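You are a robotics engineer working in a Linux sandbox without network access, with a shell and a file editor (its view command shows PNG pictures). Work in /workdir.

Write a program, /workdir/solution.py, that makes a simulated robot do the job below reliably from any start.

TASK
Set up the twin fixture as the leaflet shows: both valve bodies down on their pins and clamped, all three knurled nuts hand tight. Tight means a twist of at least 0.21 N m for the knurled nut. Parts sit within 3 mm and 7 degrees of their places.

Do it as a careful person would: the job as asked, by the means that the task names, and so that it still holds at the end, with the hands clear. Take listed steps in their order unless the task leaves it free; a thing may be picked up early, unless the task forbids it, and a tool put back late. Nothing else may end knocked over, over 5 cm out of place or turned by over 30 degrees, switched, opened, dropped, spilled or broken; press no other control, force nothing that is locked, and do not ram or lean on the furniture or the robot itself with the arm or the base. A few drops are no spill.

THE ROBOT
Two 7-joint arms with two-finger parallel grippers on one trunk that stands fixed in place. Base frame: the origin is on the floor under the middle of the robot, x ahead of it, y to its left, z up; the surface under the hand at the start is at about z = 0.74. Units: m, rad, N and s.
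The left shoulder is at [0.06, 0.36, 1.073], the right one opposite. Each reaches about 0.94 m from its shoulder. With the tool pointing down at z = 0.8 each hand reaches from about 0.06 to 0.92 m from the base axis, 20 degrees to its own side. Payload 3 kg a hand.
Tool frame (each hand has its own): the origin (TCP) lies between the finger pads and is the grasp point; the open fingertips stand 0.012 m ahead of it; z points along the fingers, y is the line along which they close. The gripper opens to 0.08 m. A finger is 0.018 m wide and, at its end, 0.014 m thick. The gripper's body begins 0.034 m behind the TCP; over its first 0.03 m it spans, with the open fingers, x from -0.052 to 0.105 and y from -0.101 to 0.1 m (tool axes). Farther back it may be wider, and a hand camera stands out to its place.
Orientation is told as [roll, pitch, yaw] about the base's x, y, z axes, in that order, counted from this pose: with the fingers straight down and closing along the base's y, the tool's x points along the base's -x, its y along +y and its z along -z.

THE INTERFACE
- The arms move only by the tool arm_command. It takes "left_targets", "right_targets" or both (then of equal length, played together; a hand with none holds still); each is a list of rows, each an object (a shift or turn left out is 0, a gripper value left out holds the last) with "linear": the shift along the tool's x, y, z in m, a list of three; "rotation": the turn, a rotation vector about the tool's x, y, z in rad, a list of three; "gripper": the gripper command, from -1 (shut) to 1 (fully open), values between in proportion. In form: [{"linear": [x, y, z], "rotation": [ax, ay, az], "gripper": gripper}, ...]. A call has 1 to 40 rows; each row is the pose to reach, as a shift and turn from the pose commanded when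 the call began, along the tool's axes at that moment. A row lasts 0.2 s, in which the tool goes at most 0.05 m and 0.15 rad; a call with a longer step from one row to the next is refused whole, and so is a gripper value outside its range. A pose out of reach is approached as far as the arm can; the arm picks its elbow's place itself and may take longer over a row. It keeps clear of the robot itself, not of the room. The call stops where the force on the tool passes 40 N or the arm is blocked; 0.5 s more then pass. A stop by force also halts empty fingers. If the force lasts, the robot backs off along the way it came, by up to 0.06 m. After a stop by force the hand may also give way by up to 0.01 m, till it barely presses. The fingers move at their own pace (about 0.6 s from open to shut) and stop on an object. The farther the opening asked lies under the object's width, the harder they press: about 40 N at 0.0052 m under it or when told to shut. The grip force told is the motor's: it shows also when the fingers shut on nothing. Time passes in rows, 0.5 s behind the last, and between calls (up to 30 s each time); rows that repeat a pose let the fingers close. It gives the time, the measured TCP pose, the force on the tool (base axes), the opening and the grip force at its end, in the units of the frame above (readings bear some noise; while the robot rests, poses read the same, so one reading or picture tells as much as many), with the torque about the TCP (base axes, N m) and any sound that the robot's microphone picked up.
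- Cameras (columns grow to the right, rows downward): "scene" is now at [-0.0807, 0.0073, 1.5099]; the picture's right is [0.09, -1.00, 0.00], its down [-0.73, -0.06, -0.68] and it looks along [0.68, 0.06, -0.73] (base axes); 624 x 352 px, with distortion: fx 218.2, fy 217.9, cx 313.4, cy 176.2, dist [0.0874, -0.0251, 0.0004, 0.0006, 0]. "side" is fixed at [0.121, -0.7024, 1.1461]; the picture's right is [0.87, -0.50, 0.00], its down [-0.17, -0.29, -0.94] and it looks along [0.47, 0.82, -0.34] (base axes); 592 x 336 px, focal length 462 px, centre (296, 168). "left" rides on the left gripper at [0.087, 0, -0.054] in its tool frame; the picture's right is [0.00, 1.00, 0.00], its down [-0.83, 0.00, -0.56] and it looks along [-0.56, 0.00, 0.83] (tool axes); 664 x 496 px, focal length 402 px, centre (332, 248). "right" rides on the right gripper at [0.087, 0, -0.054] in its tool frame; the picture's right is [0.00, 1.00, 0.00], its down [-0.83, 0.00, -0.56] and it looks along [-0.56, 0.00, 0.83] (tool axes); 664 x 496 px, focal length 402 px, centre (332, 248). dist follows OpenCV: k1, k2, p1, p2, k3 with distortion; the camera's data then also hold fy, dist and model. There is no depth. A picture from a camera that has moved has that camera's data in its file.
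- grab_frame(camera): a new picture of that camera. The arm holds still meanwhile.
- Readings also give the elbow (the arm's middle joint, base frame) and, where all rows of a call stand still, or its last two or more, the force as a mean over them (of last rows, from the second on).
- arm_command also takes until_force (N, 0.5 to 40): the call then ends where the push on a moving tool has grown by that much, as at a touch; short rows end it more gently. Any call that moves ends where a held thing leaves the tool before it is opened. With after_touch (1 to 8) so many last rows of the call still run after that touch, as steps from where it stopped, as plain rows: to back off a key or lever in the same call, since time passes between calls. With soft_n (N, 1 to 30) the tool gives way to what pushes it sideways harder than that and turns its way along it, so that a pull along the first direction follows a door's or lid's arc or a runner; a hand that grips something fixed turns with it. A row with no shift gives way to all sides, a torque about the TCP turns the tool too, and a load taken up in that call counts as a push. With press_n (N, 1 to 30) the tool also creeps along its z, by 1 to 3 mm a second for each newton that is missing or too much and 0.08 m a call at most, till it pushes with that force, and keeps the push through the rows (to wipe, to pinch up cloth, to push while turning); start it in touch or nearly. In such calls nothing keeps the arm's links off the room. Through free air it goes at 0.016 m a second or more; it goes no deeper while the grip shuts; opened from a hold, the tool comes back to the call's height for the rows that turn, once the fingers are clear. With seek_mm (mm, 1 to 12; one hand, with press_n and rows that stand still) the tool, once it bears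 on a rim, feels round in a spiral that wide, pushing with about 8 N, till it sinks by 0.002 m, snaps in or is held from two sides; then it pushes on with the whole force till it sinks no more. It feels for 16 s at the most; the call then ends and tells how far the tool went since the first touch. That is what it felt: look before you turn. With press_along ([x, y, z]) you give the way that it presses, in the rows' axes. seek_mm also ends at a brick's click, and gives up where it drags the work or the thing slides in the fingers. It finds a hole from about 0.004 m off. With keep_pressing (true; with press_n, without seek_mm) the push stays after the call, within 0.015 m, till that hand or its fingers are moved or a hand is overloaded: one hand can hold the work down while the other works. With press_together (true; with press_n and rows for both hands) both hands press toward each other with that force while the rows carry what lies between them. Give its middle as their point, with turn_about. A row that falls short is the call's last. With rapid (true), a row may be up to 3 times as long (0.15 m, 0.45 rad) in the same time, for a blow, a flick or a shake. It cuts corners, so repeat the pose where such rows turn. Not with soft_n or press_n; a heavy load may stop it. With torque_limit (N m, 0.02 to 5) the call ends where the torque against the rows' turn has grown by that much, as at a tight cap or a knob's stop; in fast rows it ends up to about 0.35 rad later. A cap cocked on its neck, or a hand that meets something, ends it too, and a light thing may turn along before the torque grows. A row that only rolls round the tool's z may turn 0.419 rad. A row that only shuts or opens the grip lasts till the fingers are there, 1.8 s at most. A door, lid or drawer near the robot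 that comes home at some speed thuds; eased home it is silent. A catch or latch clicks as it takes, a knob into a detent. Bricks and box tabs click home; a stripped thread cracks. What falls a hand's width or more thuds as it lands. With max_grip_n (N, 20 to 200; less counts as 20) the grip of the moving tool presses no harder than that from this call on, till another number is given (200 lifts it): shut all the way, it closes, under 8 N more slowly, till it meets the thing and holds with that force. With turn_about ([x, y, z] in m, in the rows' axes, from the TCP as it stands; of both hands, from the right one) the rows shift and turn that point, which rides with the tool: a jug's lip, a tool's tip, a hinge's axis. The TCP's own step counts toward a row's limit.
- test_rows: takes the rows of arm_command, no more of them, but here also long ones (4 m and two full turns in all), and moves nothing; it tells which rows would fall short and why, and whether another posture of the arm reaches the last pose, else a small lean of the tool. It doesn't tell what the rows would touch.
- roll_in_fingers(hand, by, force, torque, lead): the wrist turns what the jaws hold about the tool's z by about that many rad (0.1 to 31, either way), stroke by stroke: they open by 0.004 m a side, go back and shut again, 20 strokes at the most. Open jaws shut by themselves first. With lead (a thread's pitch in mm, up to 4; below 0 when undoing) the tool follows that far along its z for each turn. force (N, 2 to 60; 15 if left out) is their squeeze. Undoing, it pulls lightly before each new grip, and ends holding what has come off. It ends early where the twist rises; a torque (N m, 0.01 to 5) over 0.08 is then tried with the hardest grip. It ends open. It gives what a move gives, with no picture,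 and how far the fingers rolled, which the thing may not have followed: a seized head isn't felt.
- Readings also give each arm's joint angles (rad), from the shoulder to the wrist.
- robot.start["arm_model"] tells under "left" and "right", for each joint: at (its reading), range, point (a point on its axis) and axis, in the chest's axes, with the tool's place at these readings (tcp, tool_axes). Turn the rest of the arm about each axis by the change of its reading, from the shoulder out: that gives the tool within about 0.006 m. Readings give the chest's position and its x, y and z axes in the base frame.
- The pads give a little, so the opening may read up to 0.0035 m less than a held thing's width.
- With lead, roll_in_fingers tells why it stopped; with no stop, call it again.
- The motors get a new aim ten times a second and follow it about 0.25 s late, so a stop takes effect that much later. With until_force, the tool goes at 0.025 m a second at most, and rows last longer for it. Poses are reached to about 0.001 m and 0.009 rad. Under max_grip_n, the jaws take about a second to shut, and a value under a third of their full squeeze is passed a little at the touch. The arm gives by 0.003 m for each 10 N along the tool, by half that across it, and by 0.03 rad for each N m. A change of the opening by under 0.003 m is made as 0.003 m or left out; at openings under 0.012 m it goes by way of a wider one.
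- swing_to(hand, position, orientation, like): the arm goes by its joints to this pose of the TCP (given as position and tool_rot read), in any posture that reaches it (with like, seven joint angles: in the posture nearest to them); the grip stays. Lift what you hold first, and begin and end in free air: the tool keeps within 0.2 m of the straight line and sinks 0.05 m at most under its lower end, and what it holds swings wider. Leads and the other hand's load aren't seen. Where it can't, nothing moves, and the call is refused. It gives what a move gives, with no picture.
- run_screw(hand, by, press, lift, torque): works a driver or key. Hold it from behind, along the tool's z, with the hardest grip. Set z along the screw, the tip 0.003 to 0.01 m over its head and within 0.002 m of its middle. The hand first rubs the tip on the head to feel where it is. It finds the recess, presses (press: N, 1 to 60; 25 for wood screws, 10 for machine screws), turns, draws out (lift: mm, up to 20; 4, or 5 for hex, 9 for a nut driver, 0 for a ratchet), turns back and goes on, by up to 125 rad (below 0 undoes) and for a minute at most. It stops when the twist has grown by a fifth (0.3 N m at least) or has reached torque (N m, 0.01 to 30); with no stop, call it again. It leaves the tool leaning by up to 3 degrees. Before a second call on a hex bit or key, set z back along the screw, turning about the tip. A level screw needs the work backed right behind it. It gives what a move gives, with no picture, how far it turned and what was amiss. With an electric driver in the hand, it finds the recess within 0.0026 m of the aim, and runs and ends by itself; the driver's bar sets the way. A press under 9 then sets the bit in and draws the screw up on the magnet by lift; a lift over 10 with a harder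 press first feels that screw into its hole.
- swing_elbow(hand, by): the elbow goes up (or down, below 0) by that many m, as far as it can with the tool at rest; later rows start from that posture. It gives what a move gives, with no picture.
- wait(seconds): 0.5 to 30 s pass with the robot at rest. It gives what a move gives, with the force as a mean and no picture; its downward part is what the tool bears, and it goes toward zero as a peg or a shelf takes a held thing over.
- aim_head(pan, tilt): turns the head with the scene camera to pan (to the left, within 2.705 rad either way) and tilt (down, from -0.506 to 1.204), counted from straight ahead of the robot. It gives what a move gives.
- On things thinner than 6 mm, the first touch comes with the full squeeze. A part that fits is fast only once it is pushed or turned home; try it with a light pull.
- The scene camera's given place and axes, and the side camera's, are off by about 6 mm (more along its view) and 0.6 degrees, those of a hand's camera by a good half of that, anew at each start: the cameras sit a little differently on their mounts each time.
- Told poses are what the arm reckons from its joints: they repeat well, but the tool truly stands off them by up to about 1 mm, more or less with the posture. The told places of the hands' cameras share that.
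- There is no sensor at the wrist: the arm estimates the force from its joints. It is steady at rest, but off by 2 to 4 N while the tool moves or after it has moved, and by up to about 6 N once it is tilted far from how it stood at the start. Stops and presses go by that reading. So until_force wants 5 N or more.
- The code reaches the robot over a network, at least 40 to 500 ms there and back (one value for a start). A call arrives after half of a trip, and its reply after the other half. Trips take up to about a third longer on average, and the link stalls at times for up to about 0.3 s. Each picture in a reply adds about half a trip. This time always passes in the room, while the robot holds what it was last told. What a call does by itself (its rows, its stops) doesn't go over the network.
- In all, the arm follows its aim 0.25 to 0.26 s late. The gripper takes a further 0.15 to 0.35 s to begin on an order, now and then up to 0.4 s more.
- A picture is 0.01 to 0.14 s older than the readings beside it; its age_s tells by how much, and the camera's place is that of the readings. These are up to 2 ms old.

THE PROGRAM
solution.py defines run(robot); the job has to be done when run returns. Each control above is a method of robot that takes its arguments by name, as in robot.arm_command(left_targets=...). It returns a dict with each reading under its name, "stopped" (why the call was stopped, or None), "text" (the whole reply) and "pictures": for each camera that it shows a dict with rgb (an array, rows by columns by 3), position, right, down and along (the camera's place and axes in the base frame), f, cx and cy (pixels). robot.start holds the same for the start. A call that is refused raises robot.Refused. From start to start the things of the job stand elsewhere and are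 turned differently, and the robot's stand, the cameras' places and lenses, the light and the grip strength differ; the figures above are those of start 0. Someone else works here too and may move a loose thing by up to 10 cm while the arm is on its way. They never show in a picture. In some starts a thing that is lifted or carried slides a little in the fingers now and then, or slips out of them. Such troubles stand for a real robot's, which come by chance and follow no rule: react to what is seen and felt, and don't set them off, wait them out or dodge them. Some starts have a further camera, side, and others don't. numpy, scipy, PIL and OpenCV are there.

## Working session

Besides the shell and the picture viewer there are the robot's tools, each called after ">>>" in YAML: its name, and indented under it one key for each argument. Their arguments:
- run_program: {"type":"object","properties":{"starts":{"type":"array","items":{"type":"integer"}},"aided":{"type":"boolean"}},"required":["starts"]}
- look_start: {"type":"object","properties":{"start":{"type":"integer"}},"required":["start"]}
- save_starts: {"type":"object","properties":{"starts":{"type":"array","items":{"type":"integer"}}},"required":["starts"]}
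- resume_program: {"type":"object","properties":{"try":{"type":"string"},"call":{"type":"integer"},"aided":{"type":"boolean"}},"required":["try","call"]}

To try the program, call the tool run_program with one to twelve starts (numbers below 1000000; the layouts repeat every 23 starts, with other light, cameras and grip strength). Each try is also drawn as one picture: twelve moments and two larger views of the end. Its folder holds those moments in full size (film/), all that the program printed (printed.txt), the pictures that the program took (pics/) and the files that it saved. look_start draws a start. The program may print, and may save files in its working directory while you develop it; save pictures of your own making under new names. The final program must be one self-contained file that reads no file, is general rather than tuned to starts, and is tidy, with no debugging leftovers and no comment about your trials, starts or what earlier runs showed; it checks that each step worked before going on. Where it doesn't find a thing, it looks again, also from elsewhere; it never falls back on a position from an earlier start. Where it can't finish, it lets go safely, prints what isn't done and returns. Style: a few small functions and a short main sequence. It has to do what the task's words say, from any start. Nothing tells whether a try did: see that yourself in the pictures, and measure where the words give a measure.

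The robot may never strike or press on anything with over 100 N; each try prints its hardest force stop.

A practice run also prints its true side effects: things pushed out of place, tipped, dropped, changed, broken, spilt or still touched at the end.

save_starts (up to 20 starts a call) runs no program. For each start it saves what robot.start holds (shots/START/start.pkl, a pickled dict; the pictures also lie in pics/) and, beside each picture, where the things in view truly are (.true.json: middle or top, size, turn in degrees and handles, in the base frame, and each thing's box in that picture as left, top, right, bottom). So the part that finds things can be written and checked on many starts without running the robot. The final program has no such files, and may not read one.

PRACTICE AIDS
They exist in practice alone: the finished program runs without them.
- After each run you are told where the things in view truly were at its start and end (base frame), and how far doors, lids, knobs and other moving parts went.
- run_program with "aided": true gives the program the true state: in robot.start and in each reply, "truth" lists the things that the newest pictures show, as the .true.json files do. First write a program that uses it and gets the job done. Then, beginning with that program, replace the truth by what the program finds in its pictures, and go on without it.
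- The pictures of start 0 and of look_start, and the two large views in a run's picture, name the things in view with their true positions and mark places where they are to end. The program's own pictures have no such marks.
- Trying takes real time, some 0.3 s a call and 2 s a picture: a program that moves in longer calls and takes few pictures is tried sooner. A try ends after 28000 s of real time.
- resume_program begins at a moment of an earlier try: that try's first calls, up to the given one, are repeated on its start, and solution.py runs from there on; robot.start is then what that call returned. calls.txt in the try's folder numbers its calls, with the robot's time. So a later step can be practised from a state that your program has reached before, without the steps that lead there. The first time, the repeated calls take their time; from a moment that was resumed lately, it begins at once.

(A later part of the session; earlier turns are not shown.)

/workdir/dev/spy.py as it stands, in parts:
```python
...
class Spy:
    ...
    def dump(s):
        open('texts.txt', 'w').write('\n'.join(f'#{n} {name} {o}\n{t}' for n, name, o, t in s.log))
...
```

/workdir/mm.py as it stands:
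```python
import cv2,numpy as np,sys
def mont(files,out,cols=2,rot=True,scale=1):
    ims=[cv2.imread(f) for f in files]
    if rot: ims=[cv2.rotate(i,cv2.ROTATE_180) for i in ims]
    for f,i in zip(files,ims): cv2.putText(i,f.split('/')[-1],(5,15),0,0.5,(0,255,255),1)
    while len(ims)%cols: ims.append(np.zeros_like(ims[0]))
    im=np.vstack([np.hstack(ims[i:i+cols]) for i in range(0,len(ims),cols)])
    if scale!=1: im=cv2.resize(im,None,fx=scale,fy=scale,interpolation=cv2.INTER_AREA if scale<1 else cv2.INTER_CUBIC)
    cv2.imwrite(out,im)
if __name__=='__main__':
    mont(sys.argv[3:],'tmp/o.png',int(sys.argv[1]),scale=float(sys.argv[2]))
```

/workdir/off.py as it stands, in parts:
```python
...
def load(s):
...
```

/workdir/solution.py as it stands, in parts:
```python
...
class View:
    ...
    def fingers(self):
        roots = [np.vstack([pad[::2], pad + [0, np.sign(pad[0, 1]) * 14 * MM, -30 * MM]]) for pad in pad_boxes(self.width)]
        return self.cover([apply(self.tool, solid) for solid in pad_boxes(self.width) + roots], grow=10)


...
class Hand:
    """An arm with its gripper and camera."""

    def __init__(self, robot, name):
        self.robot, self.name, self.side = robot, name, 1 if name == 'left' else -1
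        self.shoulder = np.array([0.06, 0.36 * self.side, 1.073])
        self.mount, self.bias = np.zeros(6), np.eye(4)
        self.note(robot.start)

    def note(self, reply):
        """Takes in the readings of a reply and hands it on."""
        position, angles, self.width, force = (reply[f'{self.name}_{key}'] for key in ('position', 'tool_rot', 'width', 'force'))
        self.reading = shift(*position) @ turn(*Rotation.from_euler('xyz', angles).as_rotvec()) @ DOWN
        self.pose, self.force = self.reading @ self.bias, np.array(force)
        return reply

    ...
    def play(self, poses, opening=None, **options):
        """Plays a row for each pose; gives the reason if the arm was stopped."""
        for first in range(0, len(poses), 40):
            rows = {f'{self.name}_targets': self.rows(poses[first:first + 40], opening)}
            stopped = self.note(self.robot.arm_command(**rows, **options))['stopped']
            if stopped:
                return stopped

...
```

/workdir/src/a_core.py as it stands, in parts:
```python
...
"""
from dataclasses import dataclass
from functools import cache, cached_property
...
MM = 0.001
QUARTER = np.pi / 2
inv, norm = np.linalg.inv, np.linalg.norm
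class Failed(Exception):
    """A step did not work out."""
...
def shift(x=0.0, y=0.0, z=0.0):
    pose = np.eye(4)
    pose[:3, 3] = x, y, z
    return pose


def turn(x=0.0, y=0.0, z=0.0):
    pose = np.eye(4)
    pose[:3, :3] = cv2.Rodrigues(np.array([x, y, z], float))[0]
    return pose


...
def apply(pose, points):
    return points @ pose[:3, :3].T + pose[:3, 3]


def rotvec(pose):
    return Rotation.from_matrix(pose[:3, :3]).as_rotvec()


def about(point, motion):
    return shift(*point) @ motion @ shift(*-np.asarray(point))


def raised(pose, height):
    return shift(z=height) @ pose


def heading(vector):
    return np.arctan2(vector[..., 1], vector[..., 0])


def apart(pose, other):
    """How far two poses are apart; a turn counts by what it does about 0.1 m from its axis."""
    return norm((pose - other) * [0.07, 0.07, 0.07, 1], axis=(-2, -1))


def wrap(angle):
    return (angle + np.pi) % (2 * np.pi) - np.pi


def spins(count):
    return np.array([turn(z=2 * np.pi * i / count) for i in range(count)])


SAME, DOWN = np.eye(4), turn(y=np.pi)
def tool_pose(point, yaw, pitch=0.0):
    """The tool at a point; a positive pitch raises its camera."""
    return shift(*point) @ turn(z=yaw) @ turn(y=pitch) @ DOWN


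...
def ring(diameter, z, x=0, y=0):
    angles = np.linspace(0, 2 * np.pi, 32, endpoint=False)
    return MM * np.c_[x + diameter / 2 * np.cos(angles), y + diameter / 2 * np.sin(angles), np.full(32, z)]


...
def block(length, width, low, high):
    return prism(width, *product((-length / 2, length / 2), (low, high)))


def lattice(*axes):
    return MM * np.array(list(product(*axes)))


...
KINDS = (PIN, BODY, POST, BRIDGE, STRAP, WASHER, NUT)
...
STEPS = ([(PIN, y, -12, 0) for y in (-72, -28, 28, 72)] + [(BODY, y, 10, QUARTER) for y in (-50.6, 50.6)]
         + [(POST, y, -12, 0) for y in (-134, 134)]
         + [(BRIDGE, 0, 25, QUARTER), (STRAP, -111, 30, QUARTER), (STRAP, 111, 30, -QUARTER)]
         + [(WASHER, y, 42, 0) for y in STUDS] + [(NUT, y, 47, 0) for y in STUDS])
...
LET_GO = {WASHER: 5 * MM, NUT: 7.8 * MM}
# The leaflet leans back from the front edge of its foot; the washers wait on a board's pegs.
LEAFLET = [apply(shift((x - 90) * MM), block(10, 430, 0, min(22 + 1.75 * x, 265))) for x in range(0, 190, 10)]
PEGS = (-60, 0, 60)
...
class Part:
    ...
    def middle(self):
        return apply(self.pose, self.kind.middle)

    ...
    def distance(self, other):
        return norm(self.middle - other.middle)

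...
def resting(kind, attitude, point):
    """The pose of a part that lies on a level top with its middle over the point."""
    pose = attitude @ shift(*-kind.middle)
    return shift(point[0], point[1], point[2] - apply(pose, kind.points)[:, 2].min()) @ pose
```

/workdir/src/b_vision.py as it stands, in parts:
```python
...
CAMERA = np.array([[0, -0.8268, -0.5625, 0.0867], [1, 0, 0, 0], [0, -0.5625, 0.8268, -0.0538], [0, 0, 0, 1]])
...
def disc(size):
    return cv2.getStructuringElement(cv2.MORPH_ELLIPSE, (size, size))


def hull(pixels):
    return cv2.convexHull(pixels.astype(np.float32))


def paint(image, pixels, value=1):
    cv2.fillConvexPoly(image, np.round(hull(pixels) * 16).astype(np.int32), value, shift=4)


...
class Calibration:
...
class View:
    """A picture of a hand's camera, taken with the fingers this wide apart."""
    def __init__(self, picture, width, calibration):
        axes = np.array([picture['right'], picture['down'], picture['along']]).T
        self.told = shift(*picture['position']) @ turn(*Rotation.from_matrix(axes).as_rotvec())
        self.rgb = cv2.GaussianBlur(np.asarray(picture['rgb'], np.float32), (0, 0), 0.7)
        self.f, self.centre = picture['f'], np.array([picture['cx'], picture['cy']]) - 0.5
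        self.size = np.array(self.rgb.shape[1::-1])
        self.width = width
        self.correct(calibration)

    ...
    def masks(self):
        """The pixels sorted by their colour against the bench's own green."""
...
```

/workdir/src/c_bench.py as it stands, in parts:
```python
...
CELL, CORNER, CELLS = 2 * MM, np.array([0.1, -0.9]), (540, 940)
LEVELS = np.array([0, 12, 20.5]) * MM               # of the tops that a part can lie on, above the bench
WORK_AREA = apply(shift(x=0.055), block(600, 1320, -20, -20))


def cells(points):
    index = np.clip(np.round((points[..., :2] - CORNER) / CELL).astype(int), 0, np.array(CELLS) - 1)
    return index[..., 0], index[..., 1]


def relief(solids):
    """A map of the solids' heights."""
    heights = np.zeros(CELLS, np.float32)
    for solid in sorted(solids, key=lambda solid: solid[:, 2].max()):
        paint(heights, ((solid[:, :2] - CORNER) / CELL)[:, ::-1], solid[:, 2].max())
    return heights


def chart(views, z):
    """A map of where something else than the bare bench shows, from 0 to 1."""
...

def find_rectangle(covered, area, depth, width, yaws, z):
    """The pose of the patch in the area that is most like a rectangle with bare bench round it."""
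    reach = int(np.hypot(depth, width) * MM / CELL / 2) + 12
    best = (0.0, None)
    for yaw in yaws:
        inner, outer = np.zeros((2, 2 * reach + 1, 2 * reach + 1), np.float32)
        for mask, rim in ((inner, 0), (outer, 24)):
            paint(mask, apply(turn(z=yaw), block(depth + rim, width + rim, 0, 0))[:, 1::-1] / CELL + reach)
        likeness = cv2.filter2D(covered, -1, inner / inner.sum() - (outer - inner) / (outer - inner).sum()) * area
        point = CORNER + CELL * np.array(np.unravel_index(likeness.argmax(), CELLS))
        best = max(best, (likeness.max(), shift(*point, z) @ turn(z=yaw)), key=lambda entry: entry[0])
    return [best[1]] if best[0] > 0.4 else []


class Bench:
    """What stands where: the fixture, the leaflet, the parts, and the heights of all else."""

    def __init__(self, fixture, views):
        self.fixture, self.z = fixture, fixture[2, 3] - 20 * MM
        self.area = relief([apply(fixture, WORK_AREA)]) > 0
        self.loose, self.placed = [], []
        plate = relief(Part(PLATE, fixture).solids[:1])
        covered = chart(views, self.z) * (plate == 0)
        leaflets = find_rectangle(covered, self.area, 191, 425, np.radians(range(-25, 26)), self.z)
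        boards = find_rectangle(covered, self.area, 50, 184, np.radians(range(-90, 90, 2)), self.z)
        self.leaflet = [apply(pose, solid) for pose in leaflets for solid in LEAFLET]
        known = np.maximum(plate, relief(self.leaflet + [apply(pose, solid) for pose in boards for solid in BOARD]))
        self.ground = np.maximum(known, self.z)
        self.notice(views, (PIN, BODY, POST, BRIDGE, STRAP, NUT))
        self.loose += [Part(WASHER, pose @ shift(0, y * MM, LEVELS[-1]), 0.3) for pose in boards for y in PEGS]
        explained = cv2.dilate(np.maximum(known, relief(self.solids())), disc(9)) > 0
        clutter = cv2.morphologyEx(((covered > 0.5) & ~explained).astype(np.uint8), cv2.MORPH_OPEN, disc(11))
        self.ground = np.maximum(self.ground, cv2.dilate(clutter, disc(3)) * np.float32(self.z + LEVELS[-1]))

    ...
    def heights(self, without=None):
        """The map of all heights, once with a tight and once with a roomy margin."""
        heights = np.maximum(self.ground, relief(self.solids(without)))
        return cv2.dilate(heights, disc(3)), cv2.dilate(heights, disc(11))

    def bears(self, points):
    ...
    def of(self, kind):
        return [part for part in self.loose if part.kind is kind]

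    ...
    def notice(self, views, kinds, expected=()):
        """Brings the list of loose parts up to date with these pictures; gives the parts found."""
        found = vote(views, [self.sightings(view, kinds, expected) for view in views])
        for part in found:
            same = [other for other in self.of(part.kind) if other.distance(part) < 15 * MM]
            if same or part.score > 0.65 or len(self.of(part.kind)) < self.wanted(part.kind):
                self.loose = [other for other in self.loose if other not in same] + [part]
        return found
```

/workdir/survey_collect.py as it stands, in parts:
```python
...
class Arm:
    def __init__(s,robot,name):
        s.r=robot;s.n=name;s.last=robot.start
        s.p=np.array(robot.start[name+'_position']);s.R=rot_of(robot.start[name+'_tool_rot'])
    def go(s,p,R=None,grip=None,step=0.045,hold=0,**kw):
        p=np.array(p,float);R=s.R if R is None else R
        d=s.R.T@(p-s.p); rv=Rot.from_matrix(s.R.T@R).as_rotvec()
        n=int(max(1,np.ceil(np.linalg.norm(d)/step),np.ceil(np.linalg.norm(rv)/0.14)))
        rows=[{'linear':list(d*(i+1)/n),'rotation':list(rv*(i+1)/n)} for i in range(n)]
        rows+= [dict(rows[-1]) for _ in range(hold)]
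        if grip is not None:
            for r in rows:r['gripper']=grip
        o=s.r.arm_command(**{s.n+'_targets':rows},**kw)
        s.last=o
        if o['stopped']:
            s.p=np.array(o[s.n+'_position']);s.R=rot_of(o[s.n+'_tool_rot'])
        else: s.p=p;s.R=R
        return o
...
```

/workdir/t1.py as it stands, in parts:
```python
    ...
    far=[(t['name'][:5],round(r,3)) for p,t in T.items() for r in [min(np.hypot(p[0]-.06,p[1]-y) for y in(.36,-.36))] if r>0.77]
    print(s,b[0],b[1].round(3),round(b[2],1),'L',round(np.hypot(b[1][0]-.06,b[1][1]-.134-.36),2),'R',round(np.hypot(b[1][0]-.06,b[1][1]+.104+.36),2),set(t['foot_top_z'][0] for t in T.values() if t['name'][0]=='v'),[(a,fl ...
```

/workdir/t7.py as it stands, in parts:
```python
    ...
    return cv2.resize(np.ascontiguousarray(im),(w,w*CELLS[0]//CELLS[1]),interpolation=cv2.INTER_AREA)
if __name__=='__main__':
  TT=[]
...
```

View /workdir/tmp/o.png

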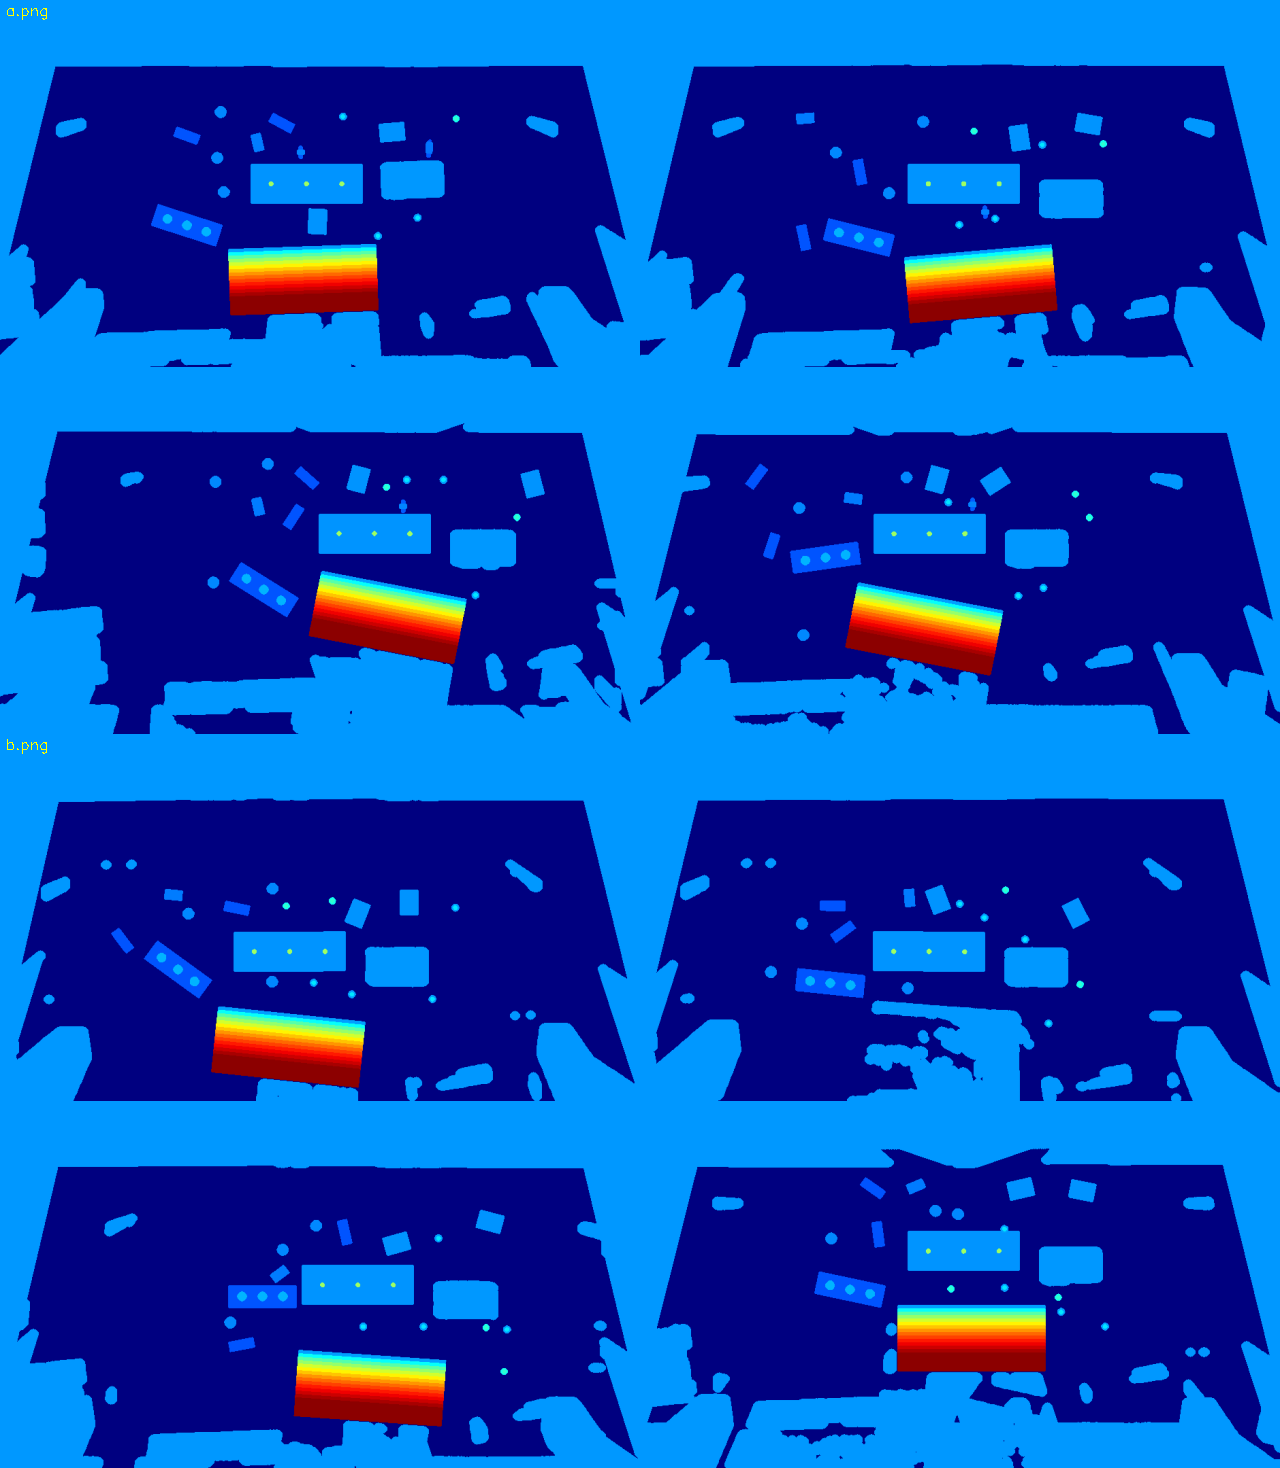

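```bash
cd /workdir; cat > t13.py <<'E'
from off import *
TT=[]
for s in map(int,sys.argv[1:]):
    V,cal=load(s);plate=cal['left'][1]
    c=chart(V,0.74)
    im=np.repeat((c*255).astype(np.uint8)[::-1,::-1,None],3,2)
    TT.append(cv2.resize(im,(664,382),interpolation=cv2.INTER_AREA))
    W=[V[i] for i in (2,5,8,12)]
    TT.append(cv2.resize(np.vstack([np.hstack([v.raw for v in W]),np.hstack([v.raw*(1-v.masks['bench'][...,None]) for v in W])]),(996,382),interpolation=cv2.INTER_AREA))
    print(s,V[0].bench_colour,V[1].bench_colour)
cv2.imwrite('tmp/o.png',np.vstack([np.hstack(TT[i:i+2]) for i in range(0,len(TT),2)])[...,::-1])
E
python3 t13.py 16 12 17
```

```text
16 [71.17 99.06 95.49] [ 97.28 134.36 128.43]
12 [ 80.93 111.88 110.25] [ 78.9  112.77 114.54]
17 [ 91.22 129.07 124.95] [ 93.62 135.55 132.51]
```

View /workdir/tmp/o.png

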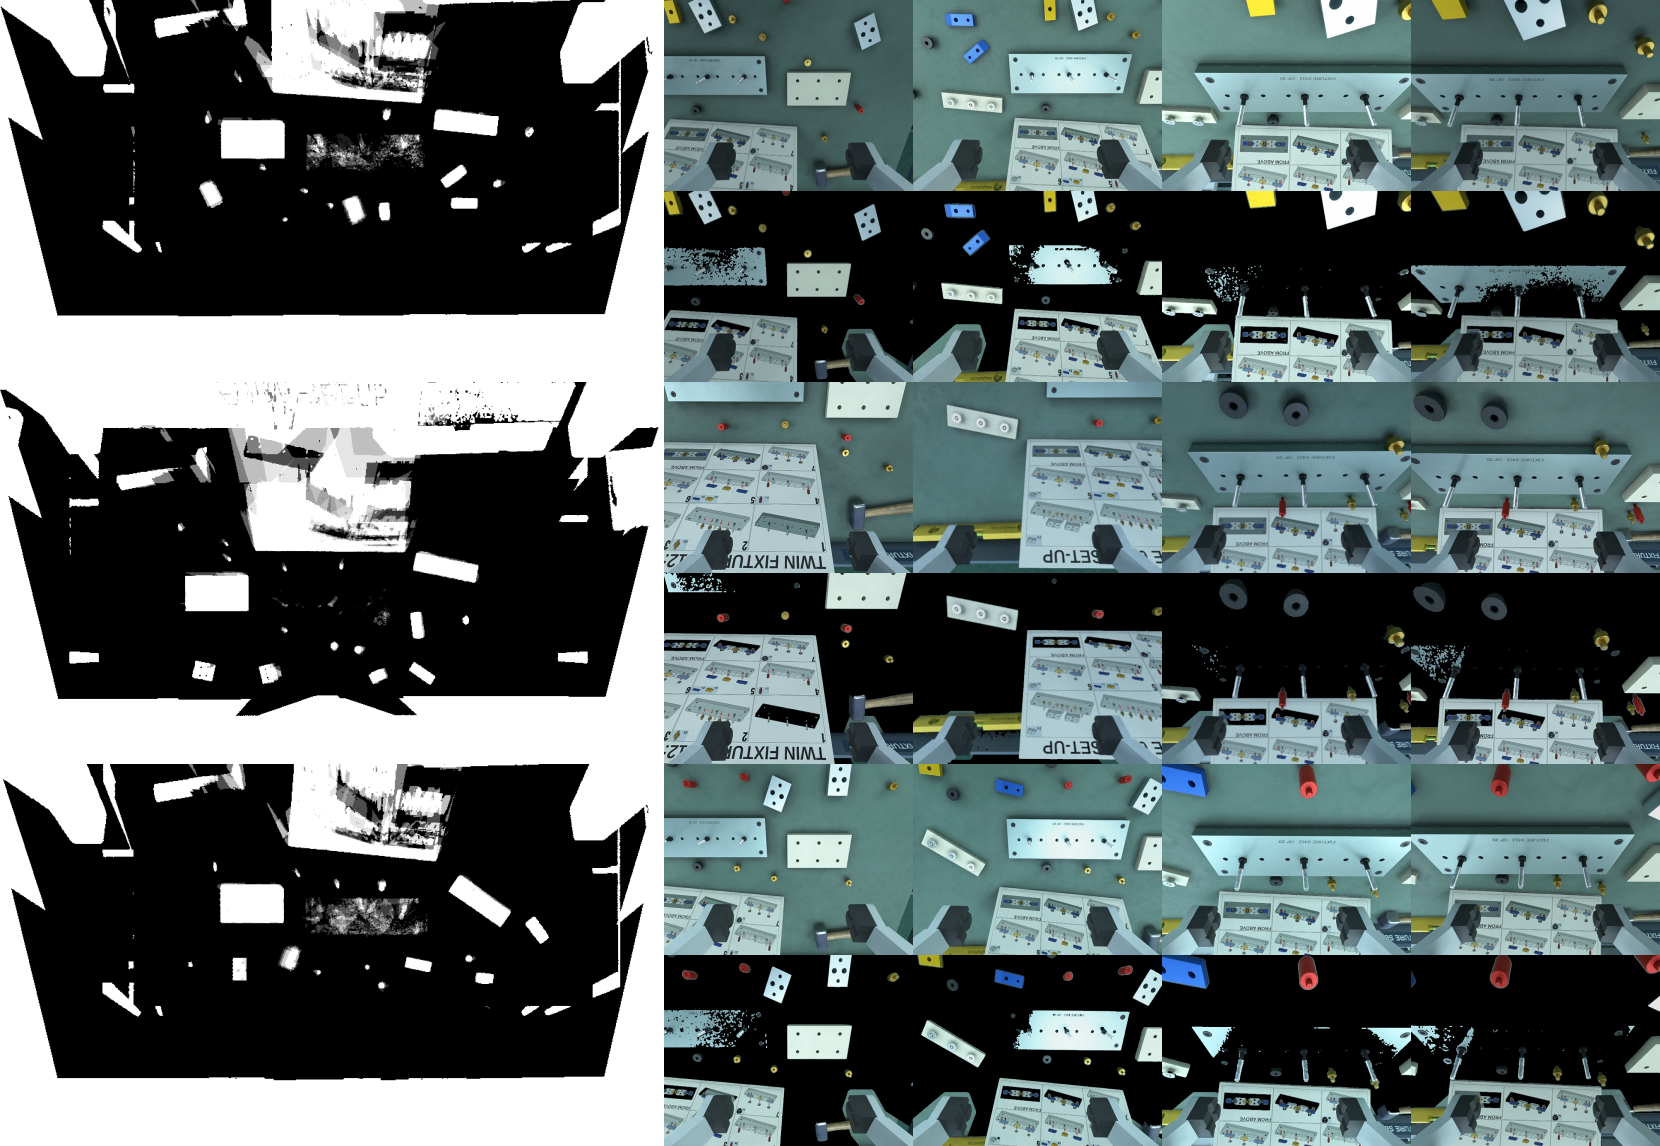

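```bash
cd /workdir; python3 - <<'E'
a=open('src/a_core.py').read()
a=a.replace("""LEAFLET = [apply(shift((x - 90) * MM), block(10, 430, 0, min(22 + 1.75 * x, 265))) for x in range(0, 190, 10)]""",
"""LEAFLET = [apply(shift(x * MM), block(10, 432, 0, min(16 + 1.75 * x, 265))) for x in range(2, 200, 10)]""")
open('src/a_core.py','w').write(a)
c=open('src/c_bench.py').read()
old=c[c.index("def find_rectangle"):c.index("class Bench")]
new='''def find_shape(covered, area, shape, surround, yaws, z):
    """The pose of the patch in the area that is most like a shape with bare bench round it."""
    reach = int(norm(surround, axis=1).max() / CELL) + 1
    best = (0.0, None)
    for yaw in np.radians(yaws):
        inner, outer = np.zeros((2, 2 * reach + 1, 2 * reach + 1), np.float32)
        for mask, corners in ((inner, shape), (outer, surround)):
            paint(mask, apply(turn(z=yaw), corners)[:, 1::-1] / CELL + reach)
        rim = outer * (1 - inner)
        likeness = cv2.filter2D(covered, -1, inner / inner.sum() - rim / rim.sum()) * area
        point = CORNER + CELL * np.array(np.unravel_index(likeness.argmax(), CELLS))
        best = max(best, (likeness.max(), shift(*point, z) @ turn(z=yaw)), key=lambda entry: entry[0])
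    return [best[1]] if best[0] > 0.45 else []


'''
c=c.replace(old,new)
c=c.replace("""        leaflets = find_rectangle(covered, self.area, 191, 425, np.radians(range(-25, 26)), self.z)
        boards = find_rectangle(covered, self.area, 50, 184, np.radians(range(-90, 90, 2)), self.z)
""","""        leaflets = find_shape(covered, self.area, lattice((0, 36), (-212, 212), [0]), lattice((-12, 36), (-232, 232), [0]), range(-30, 31), self.z)
        boards = find_shape(covered, self.area, block(50, 184, 0, 0), block(74, 208, 0, 0), range(-90, 90, 2), self.z)
""")
open('src/c_bench.py','w').write(c)
E
sed -i 's/    return \[best\[1\]\] if best\[0\] > 0.45 else \[\]/    print(round(float(best[0]),2),best[1][:2,3],np.degrees(heading(best[1][:,0])))#DBG\n&/' src/c_bench.py
python3 t7.py a 2 3 4 6 | grep -v '^  ' & python3 t7.py b 12 14 16 17 | grep -v '^  '; wait; sed -i '/#DBG/d' src/c_bench.py; python3 mm.py 2 0.6 tmp/a.png tmp/b.png
```

```text
0.86 [ 0.78 -0.05] -11.0
0.91 [ 0.66 -0.36] 8.0
2 17 14.5
0.88 [0.74 0.26] -12.0
0.88 [ 0.75 -0.13] -32.0
3 17 12.5
0.92 [0.84 0.09] 5.0
0.83 [ 0.8  -0.26] -14.0
4 17 15.5
0.89 [ 0.83 -0.01] 1.0
0.87 [ 0.76 -0.35] -18.0
6 17 13.4
0.88 [0.7  0.05] -1.0
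0.9 [ 0.65 -0.28] -12.0
12 17 14.0
0.88 [0.85 0.19] -5.0
0.91 [ 0.67 -0.13] 0.0
14 17 16.0
0.85 [ 0.9 -0. ] -4.0
0.81 [ 0.83 -0.34] -6.000000000000001
16 17 18.2
0.89 [ 0.93 -0.05] -6.000000000000001
0.82 [ 0.79 -0.38] -36.0
17 17 13.1
```

View /workdir/tmp/o.png

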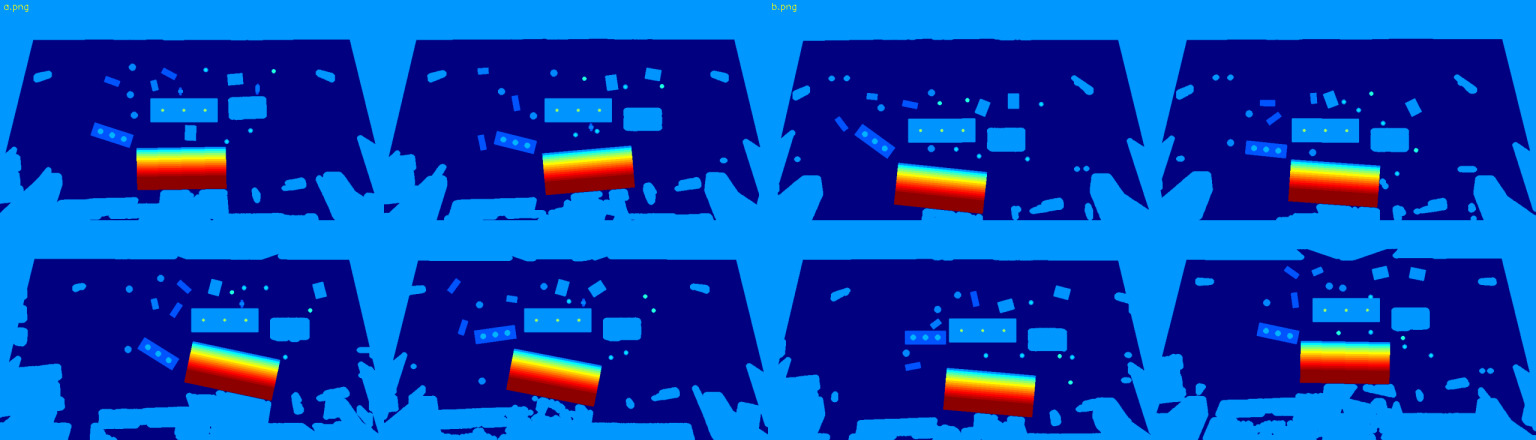

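```bash
cd /workdir; cat > src/d_arm.py <<'E'


# ---------------------------------------------------------------- the arms

OPEN = 80 * MM
FINGER = np.vstack([lattice((-9, 0, 9), ys, [z]) for ys, z in (((0, 7, 14), 12), ([17], -6), ([20], -18), ([27], -34))])
HAND = np.vstack([lattice(np.linspace(-16, 16, 4), np.linspace(-102, 102, 15), [-34]),
                  lattice((-27, 27), np.linspace(-102, 102, 15), (-45, -70, -95)),
                  lattice((-52, -40), (-30, -15, 0, 15, 30), (-41, -61, -81)),
                  lattice((45, 65, 85), (-45, -30, -15, 0, 15, 30, 45), [-44]),
                  lattice([106], (-45, -30, -15, 0, 15, 30, 45), (-66, -85)),
                  ring(176, -110)[::2], ring(176, -135)[::2]])
WRIST, WRIST_OFFSET, WRIST_RADIUS = 0.207, 0.088, 0.075


def yaw_of(poses):
    return heading(poses[..., 1]) - QUARTER


def gaps(poses, points, heights):
    """For each pose, the least height of its points above the map."""
    world = points @ poses[..., :3, :3].swapaxes(-1, -2) + poses[..., None, :3, 3]
    return (world[..., 2] - heights[cells(world)]).min(-1)


class Hand:
    """An arm with its gripper and camera."""

    def __init__(self, robot, name):
        self.robot, self.name, self.side = robot, name, 1 if name == 'left' else -1
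        self.shoulder = robot.start['chest position'] + np.array([0.06, 0.36 * self.side, 0])
        self.home = tool_pose((0.38, 0.52 * self.side, 1.08), 0)
        self.calibration, self.shunned = Calibration(SAME, SAME), []
        self.note(robot.start)

    def note(self, reply):
        """Takes in a reply's readings; gives the reason if the call was stopped."""
        position, angles, self.width = (reply[f'{self.name}_{key}'] for key in ('position', 'tool_rot', 'width'))
        attitude = turn(*Rotation.from_euler('xyz', angles).as_rotvec())
        self.pose = self.reading = self.calibration.base @ shift(*position) @ attitude @ DOWN
        return reply['stopped']

    def look(self):
        view = View(self.robot.grab_frame(camera=self.name)['pictures'][self.name], self.width, self.calibration)
        self.pose = view.tool
        return view

    # What the arm can do

    def bearing(self, poses):
        """The yaw at which the wrist's roll is in the middle of its range."""
        return heading(poses[..., :3, 3] - self.shoulder) - self.side * np.pi / 4

    def wrist(self, poses):
        """The places of the last joint and of the forearm's end."""
        along = poses[..., :3, 2]
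        joint = poses[..., :3, 3] - WRIST * along
        across = np.cross(along, np.cross(self.shoulder - joint, along))
        return joint, joint + WRIST_OFFSET * across / norm(across, axis=-1, keepdims=True)

    def stretch(self, poses):
        return norm(self.wrist(poses)[1] - self.shoulder, axis=-1)

    def strain(self, poses):
        """How awkward the poses are for this arm; infinite where it can't take them."""
        stretch, lean = self.stretch(poses), np.arccos(np.clip(-poses[..., 2, 2], -1, 1))
        roll = abs(wrap(yaw_of(poses) - self.bearing(poses))) + 0.6 * lean
        able = (stretch > 0.27) & (stretch < 0.705) & (lean < 1.15) & (roll < 2.65) & (abs(poses[..., 2, 1]) < 0.15)
        for pose in self.shunned:
            able &= apart(poses, pose) > 0.025
        cost = 4 * lean + (roll / 2.2) ** 4 + 40 * np.maximum(stretch - 0.68, 0)
        return np.where(able, cost, np.inf)

    def room(self, poses, openings, finger_map, maps):
        """How far the fingers, and the rest of the hand, are above what lies under them."""
        finger = FINGER + np.multiply.outer(openings, [0, 0.5, 0])[..., None, :]
        wrist = np.stack(self.wrist(poses), -2)
        wrist = (wrist[..., 2] - WRIST_RADIUS - maps.wide[cells(wrist)]).min(-1)
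        return (gaps(poses, np.concatenate([finger, finger * [1, -1, 1]], -2), finger_map),
                np.minimum(gaps(poses, HAND, maps.roomy), wrist))

    def reaches(self, *corners):
        rows = self.rows(self.sweep([self.pose, *corners], 0.2, 0.6))
        return 'fall short' not in self.robot.test_rows(**rows)['text']

    # Moves

    def sweep(self, corners, step, angle=0.13):
        """The poses along straight lines between the corners, with the wrist's roll kept in its range."""
        def state(pose):
            yaw = self.bearing(pose) + wrap(yaw_of(pose) - self.bearing(pose))
            return np.r_[pose[:3, 3], yaw, rotvec(turn(z=-yaw) @ pose @ DOWN)]

        poses = []
        for start, end in zip(map(state, corners), map(state, corners[1:])):
            way = end - start
            count = int(max(norm(way[:3]) / step, (abs(way[3]) + norm(way[4:])) / angle)) + 1
            poses += [shift(*s[:3]) @ turn(z=s[3]) @ turn(*s[4:]) @ DOWN for s in np.linspace(start, end, count + 1)[1:]]
        return poses

    def rows(self, poses, opening=None):
        grip = {} if opening is None else {'gripper': float(np.clip(2 * opening / OPEN - 1, -1, 1))}
        steps = inv(self.pose) @ np.array(poses)
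        return {f'{self.name}_targets': [{'linear': s[:3, 3].tolist(), 'rotation': rotvec(s).tolist(), **grip} for s in steps]}

    def play(self, poses, opening=None, **options):
        """Plays a row for each pose; gives the reason if the arm was stopped."""
        for first in range(0, len(poses), 40):
            some = poses[first:first + 40]
            stopped = self.note(self.robot.arm_command(**self.rows(some, opening), **options))
            if stopped or apart(self.reading, some[-1]) > 10 * MM:
                return stopped or 'the arm fell short'
            if apart(self.reading, some[-1]) < 2.5 * MM:
                self.pose = some[-1]
        return None

    def move(self, *corners, opening=None, step=0.045):
        """Goes through free air."""
        poses = [pose for pair in zip([self.pose, *corners], corners) for pose in self.sweep(pair, step) + [pair[1]]]
        stopped = self.play(poses, opening)
        if stopped:
            raise Failed(stopped)

    def feel(self, *corners, step=2 * MM, force=8):
        """Goes slowly; tells whether it stopped at a touch."""
        return bool(self.play(self.sweep([self.pose, *corners], step), until_force=force))

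    def grip(self, opening):
        self.play([self.pose], opening, max_grip_n=40)

    def travel(self, end, maps, load=FINGER, opening=None):
        """Goes as low as clears the bench, where need be by way of places nearer to the robot."""
        routes = []
        for back in product((0, 0.08, 0.16), repeat=2):
            corners = [self.pose, shift(-back[0]) @ self.pose, shift(-back[1]) @ end, end]
            poses = np.array(self.sweep(corners, 12 * MM))
            gap = np.min([*self.room(poses, max(self.width, opening or 0), maps.roomy, maps), gaps(poses, load, maps.roomy)], 0)
            level = (poses[:, 2, 3] + 20 * MM - gap)[gap < 20 * MM].max(initial=0)
            routes.append((level + 0.3 * sum(back), [raised(corner, max(level - corner[2, 3], 0)) for corner in corners]))
        corners = [self.pose, *min(routes, key=lambda route: route[0])[1], end]
        self.move(*[b for a, b in zip(corners, corners[1:]) if apart(a, b) > 0.1 * MM] or [end], opening=opening)

    def lookout(self, point, distance, pitch, yaw):
        """The pose from which the camera looks at a point, or as near to that as the arm reaches."""
        pose = tool_pose(point, yaw * self.side, pitch) @ shift(*-apply(CAMERA, np.array([0, 0, distance])))
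        inward = (self.shoulder - point) * [1, 1, 0]
        while self.stretch(pose) > 0.69:
            pose = shift(*5 * MM * inward / norm(inward)) @ pose
        return pose
E
cat > src/e_plan.py <<'E'


# ---------------------------------------------------------------- planning

JAW = MM * np.array([[-9.5, -34], [9.5, -34], [9.5, 12.3], [-9.5, 12.3]], np.float32)
PLAY = 12 * MM              # how much wider than a part the fingers open round it


@dataclass(eq=False)
class Move:
    """A part's way from one place to another in one grip."""
    cost: float
    hand: Hand
    part: Part
    goal: Part
    held: np.ndarray        # the part's pose in the tool's frame
    width: float
    take: np.ndarray        # the tool's poses at both ends
    give: np.ndarray


@cache
def holds(kind):
    """The ways to hold a part: the tool's poses on it, the widths between the pads, and costs."""
    found = []
    for (rank, (height, width, axis, depth)), half, pitch in product(enumerate(kind.grips), range(1 + (kind.symmetry == 1)), range(-180, 180, 5)):
        tool = tool_pose((0, 0, height * MM), (1 - axis) * QUARTER + half * np.pi, np.radians(pitch)) @ shift(z=-depth * MM)
        solids = [apply(inv(tool), solid) for solid in kind.solids]
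        wider = [hull(solid[:, ::2]) for solid in solids if abs(solid[:, 1]).max() > (width / 2 + 0.3) * MM]
        if np.vstack(solids)[:, 2].min() > -30 * MM and not any(cv2.intersectConvexConvex(w / MM, JAW / MM)[0] for w in wider):
            found.append((tool, width * MM, 0.4 * rank))
    return [np.array(column) for column in zip(*found)]


@cache
def variants(kind):
    """The turns that leave a part as it is."""
    turns = spins(kind.symmetry or 24)
    return np.vstack([turns, turns @ about(kind.middle, turn(y=np.pi))]) if kind.reversible else turns


def crowding(hand, poses, widths, maps):
    """How near the hand comes to other things at these grips; infinite where it meets them."""
    openings = np.minimum(widths + PLAY, OPEN)
    (fingers, rest), (roomy, _) = (hand.room(poses, openings, heights, maps) for heights in (maps.tight, maps.roomy))
    cost = 3 * np.exp(-rest.clip(0) / (8 * MM)) + np.exp(-fingers.clip(0) / MM) + 0.7 * (roomy < 0)
    return np.where((fingers > 0.4 * MM) & (rest > 2 * MM), cost, np.inf)


def grips(hand, part, maps):
    """For each way to hold a part where it is, the best pose of the tool and its cost."""
    tools, widths, costs = holds(part.kind)
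    poses = part.pose @ variants(part.kind) @ tools[:, None]
    cost = hand.strain(poses) + costs[:, None]
    able = np.isfinite(cost)
    cost[able] += crowding(hand, poses[able], widths[able.nonzero()[0]], maps)
    best = np.arange(len(tools)), cost.argmin(1)
    return poses[best], cost[best]


def stopovers(bench, maps, part, seat):
    """Free spots on the bench and on the fixture's rim where a part can be set down on its way."""
    def free(points, margin):
        level = (abs(maps.tight - points[0, 2]) < 2 * MM) & bench.area
        return points[cv2.distanceTransform(level.astype(np.uint8), cv2.DIST_L2, 3)[cells(points)] * CELL > margin]

    size = norm(part.kind.points[:, :2], axis=1).max()
    spots = free(apply(bench.fixture, lattice(range(-200, 121, 40), range(-480, 481, 40), [-20])), size + 35 * MM)
    spots = spots[np.argsort(norm(spots - seat.middle, axis=1) + 0.5 * norm(spots - part.middle, axis=1))][:32:2]
    rim = np.vstack([lattice((-44, 44), (-120, -50, 50, 120), [0]), lattice((-20, 20), (-150, 150), [0])])
    return [*spots, *free(apply(bench.fixture, rim), min(size, 10 * MM))]


def plan(bench, hands, part, seat, direct):
    """The best move of a part to its seat, or else to a stopover that turns it upright or brings it within reach."""
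    kind, maps = part.kind, bench.heights(without=part)
    options = cache(lambda hand, place: grips(hand, place, maps))

    def link(start, goal):
        moves = []
        for hand in hands:
            (takes, first), (gives, second) = options(hand, start), options(hand, goal)
            best = np.argmin(first + second)
            tool, width, _ = (column[best] for column in holds(kind))
            moves.append(Move(first[best] + second[best], hand, start, goal, inv(tool), width, takes[best], gives[best]))
        return min(moves, key=lambda move: move.cost)

    def outlook(move):
        onward = link(move.goal, seat).cost if np.isfinite(move.cost) else np.inf
        choice = sum(np.isfinite(options(hand, move.goal)[1]).mean() for hand in hands)
        return move.cost + min(onward, 100 - 50 * choice + 50 * move.goal.distance(seat))

    if direct:
        return link(part, seat)
    spots = stopovers(bench, maps, part, seat)
    for rest in sorted((SAME, *kind.tumbles), key=lambda rest: -round(rest[2, 2])):
        turns = spins(1 if kind.symmetry == 0 and abs(rest[2, 2]) > 0.9 else 8)
        move = min((link(part, Part(kind, resting(kind, spin @ rest, spot))) for spot in spots for spin in turns), key=outlook)
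        if np.isfinite(move.cost):
            break
    return move
E
python3 - <<'E'
c=open('/workdir/src/c_bench.py').read()
c=c.replace('''        """The map of all heights, once with a tight and once with a roomy margin."""
        heights = np.maximum(self.ground, relief(self.solids(without)))
        return cv2.dilate(heights, disc(3)), cv2.dilate(heights, disc(11))
''','''        heights = np.maximum(self.ground, relief(self.solids(without)))
        return Maps(*(cv2.dilate(heights, margin) for margin in (disc(3), disc(7), np.ones((41, 41)))))
''')
c=c.replace('''def cells(points):''','''Maps = namedtuple('Maps', 'tight roomy wide')      # the heights of all things, with three margins round them


def cells(points):''')
c=c.replace("WORK_AREA = apply(shift(x=0.055), block(600, 1320, -20, -20))\n\n\n","WORK_AREA = apply(shift(x=0.055), block(600, 1320, -20, -20))\n")
open('/workdir/src/c_bench.py','w').write(c)
a=open('/workdir/src/a_core.py').read()
a=a.replace("from dataclasses import","from collections import namedtuple\nfrom dataclasses import")
open('/workdir/src/a_core.py','w').write(a)
E
cat > t14.py <<'E'
from off import *
class R:
    start=pickle.load(open('shots/0/start.pkl','rb'))
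def desc(h,p):return f'({p[0,3]:.3f},{p[1,3]:.3f},{p[2,3]-.74:.3f}) yaw {np.degrees(wrap(yaw_of(p))):4.0f} pitch {np.degrees(np.arctan2(p[2,0],-p[2,2])):3.0f} st {h.stretch(p):.3f} w {wrap(yaw_of(p)-h.bearing(p)):.1f}'
def bench(s):
    f=f'tmp/bench_{s}.pkl'
    V,cal=load(s)
    if os.path.exists(f):
        B=Bench.__new__(Bench);B.__dict__=pickle.load(open(f,'rb'));B.loose=[Part(KINDS[k],p,sc) for k,p,sc in B.loose];return B
    B=Bench(cal['left'][1],V);d=dict(B.__dict__);d['loose']=[(KINDS.index(p.kind),p.pose,p.score) for p in B.loose];pickle.dump(d,open(f,'wb'));return B
if __name__=='__main__':
  for k in KINDS:print(k.name,len(holds(k)[0]),end='; ')
  for s in map(int,sys.argv[1:]):
    B=bench(s);H=[Hand(R,'left'),Hand(R,'right')];print('==',s,B.fixture[:2,3])
    for kind,y,z,yaw in STEPS:
        seat=Part(kind,B.fixture@shift(0,y*MM,z*MM)@turn(z=yaw));goal=Part(kind,raised(seat.pose,LET_GO.get(kind,0)))
        for i in range(4):
            t0=time.time();P=sorted(B.of(kind),key=lambda p:p.middle[1])
            m=next((m for d in (True,False) for p in P for m in [plan(B,H,p,goal,d)] if np.isfinite(m.cost)),None)
            if m is None:print('NO PLAN',kind.name,[p.middle for p in P]);break
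            if m.cost>2 or m.goal is not goal:print(f'{kind.name[:6]} {"" if m.goal is goal else "STOP"} {m.hand.name[0]} c{m.cost:.1f} w{m.width*1e3:.0f}',desc(m.hand,m.take),'->',desc(m.hand,m.give),f'{time.time()-t0:.1f}s')
            B.loose.remove(m.part)
            if m.goal is goal:break
            B.loose.append(m.goal)
        B.placed.append(seat)
E
python3 t14.py 2 3 4 6 > tmp/a.txt & python3 t14.py 12 14 16 17 > tmp/b.txt; wait; cat tmp/a.txt tmp/b.txt
```

```text
locating pin 98; valve body 144; heel post 216; bridge clamp 216; strap clamp 576; washer 144; knurled nut 216; == 2 [ 0.59 -0.05]
locati STOP l c10.2 w18 (0.496,0.076,0.017) yaw   -1 pitch -25 st 0.398 w 1.4 -> (0.540,-0.106,0.045) yaw -135 pitch  65 st 0.633 w -0.8 2.9s
knurle  r c3.2 w30 (0.887,-0.421,0.018) yaw   -2 pitch -15 st 0.704 w -0.7 -> (0.589,-0.052,0.093) yaw   45 pitch -15 st 0.479 w -0.5 0.1s
== 3 [0.59 0.2 ]
locati STOP l c1.8 w8 (0.494,0.284,0.015) yaw   -1 pitch  -0 st 0.369 w 0.9 -> (0.530,0.149,0.035) yaw    0 pitch  -0 st 0.437 w 1.2 4.0s
locati STOP l c9.3 w18 (0.538,0.149,0.035) yaw    0 pitch -25 st 0.389 w 1.2 -> (0.607,0.042,0.043) yaw -105 pitch  65 st 0.651 w -0.5 2.4s
valve   l c2.7 w50 (0.429,0.152,0.017) yaw  -14 pitch  -0 st 0.353 w 1.0 -> (0.589,0.148,0.047) yaw  -90 pitch  -0 st 0.488 w -0.4 0.0s
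strap   l c2.5 w70 (0.540,-0.039,0.012) yaw -123 pitch  -0 st 0.548 w -0.7 -> (0.589,0.088,0.062) yaw   -0 pitch  -0 st 0.511 w 1.3 0.0s
washer  r c4.2 w23 (0.784,-0.077,0.029) yaw   58 pitch -20 st 0.651 w -0.1 -> (0.587,0.301,0.076) yaw   45 pitch -20 st 0.699 w -0.9 0.2s
== 4 [0.64 0.05]
locati STOP l c1.8 w8 (0.738,0.113,0.016) yaw -177 pitch  -0 st 0.643 w -2.0 -> (0.581,0.000,0.036) yaw    0 pitch  -0 st 0.552 w 1.4 2.8s
locati STOP l c8.9 w18 (0.588,0.000,0.037) yaw    0 pitch -30 st 0.497 w 1.4 -> (0.592,-0.076,0.045) yaw -120 pitch  60 st 0.676 w -0.6 2.1s
== 6 [ 0.64 -0.  ]
locati STOP r c9.7 w18 (0.540,-0.018,0.017) yaw    1 pitch -25 st 0.463 w -1.4 -> (0.591,0.055,0.045) yaw  135 pitch  65 st 0.618 w 0.9 2.6s
heel p  l c9.9 w16 (0.524,0.361,0.017) yaw   -4 pitch -30 st 0.337 w 0.7 -> (0.632,-0.139,0.045) yaw -150 pitch  60 st 0.659 w -1.1 0.1s
locating pin 98; valve body 144; heel post 216; bridge clamp 216; strap clamp 576; washer 144; knurled nut 216; == 12 [0.54 0.05]
valve   r c3.7 w50 (0.363,0.397,0.018) yaw   79 pitch -10 st 0.705 w -0.6 -> (0.541,0.099,0.048) yaw   90 pitch -10 st 0.560 w 0.0 0.0s
== 14 [0.64 0.15]
heel p  l c5.1 w16 (0.891,0.579,0.038) yaw   16 pitch -30 st 0.699 w 0.8 -> (0.638,0.287,0.046) yaw  -45 pitch -30 st 0.444 w 0.1 0.1s
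== 16 [ 0.74 -0.05]
NO PLAN locating pin [array([0.95, 0.3 , 0.76])]
strap   r c2.7 w26 (0.680,-0.304,0.013) yaw  -54 pitch  -5 st 0.538 w -1.8 -> (0.739,0.059,0.063) yaw   90 pitch  -5 st 0.704 w 0.2 0.0s
knurle  r c5.6 w30 (0.846,-0.114,0.017) yaw  165 pitch  20 st 0.695 w 1.8 -> (0.738,0.053,0.092) yaw  150 pitch  20 st 0.678 w 1.3 0.1s
== 17 [ 0.74 -0.05]
locati STOP l c5.3 w8 (0.830,0.023,0.038) yaw  -59 pitch -25 st 0.701 w 0.2 -> (0.540,-0.247,0.038) yaw  -90 pitch -25 st 0.637 w 0.1 2.4s
locati STOP l c4.2 w8 (0.863,0.133,0.038) yaw  -15 pitch -20 st 0.693 w 0.8 -> (0.539,-0.008,0.038) yaw  -75 pitch -20 st 0.480 w 0.1 2.3s
locati  l c2.8 w8 (0.877,0.369,0.037) yaw    0 pitch -15 st 0.689 w 0.8 -> (0.738,-0.020,0.045) yaw  -60 pitch -15 st 0.655 w 0.3 0.1s
valve   r c2.9 w50 (0.628,0.149,0.018) yaw  158 pitch  -0 st 0.683 w 1.2 -> (0.739,-0.100,0.048) yaw   90 pitch  -0 st 0.644 w 0.4 0.0s
strap   r c2.4 w26 (0.707,-0.541,0.014) yaw   37 pitch  -0 st 0.595 w 0.1 -> (0.739,-0.161,0.064) yaw  -90 pitch  -0 st 0.623 w -2.6 0.0s
strap   l c2.2 w26 (0.612,-0.205,0.014) yaw -102 pitch  -5 st 0.702 w -0.2 -> (0.739,0.062,0.064) yaw  -90 pitch  -5 st 0.650 w -0.4 0.0s
knurle  r c5.8 w30 (0.826,-0.101,0.021) yaw  166 pitch  10 st 0.702 w 1.8 -> (0.739,-0.048,0.096) yaw   90 pitch  10 st 0.676 w 0.4 0.1s
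```

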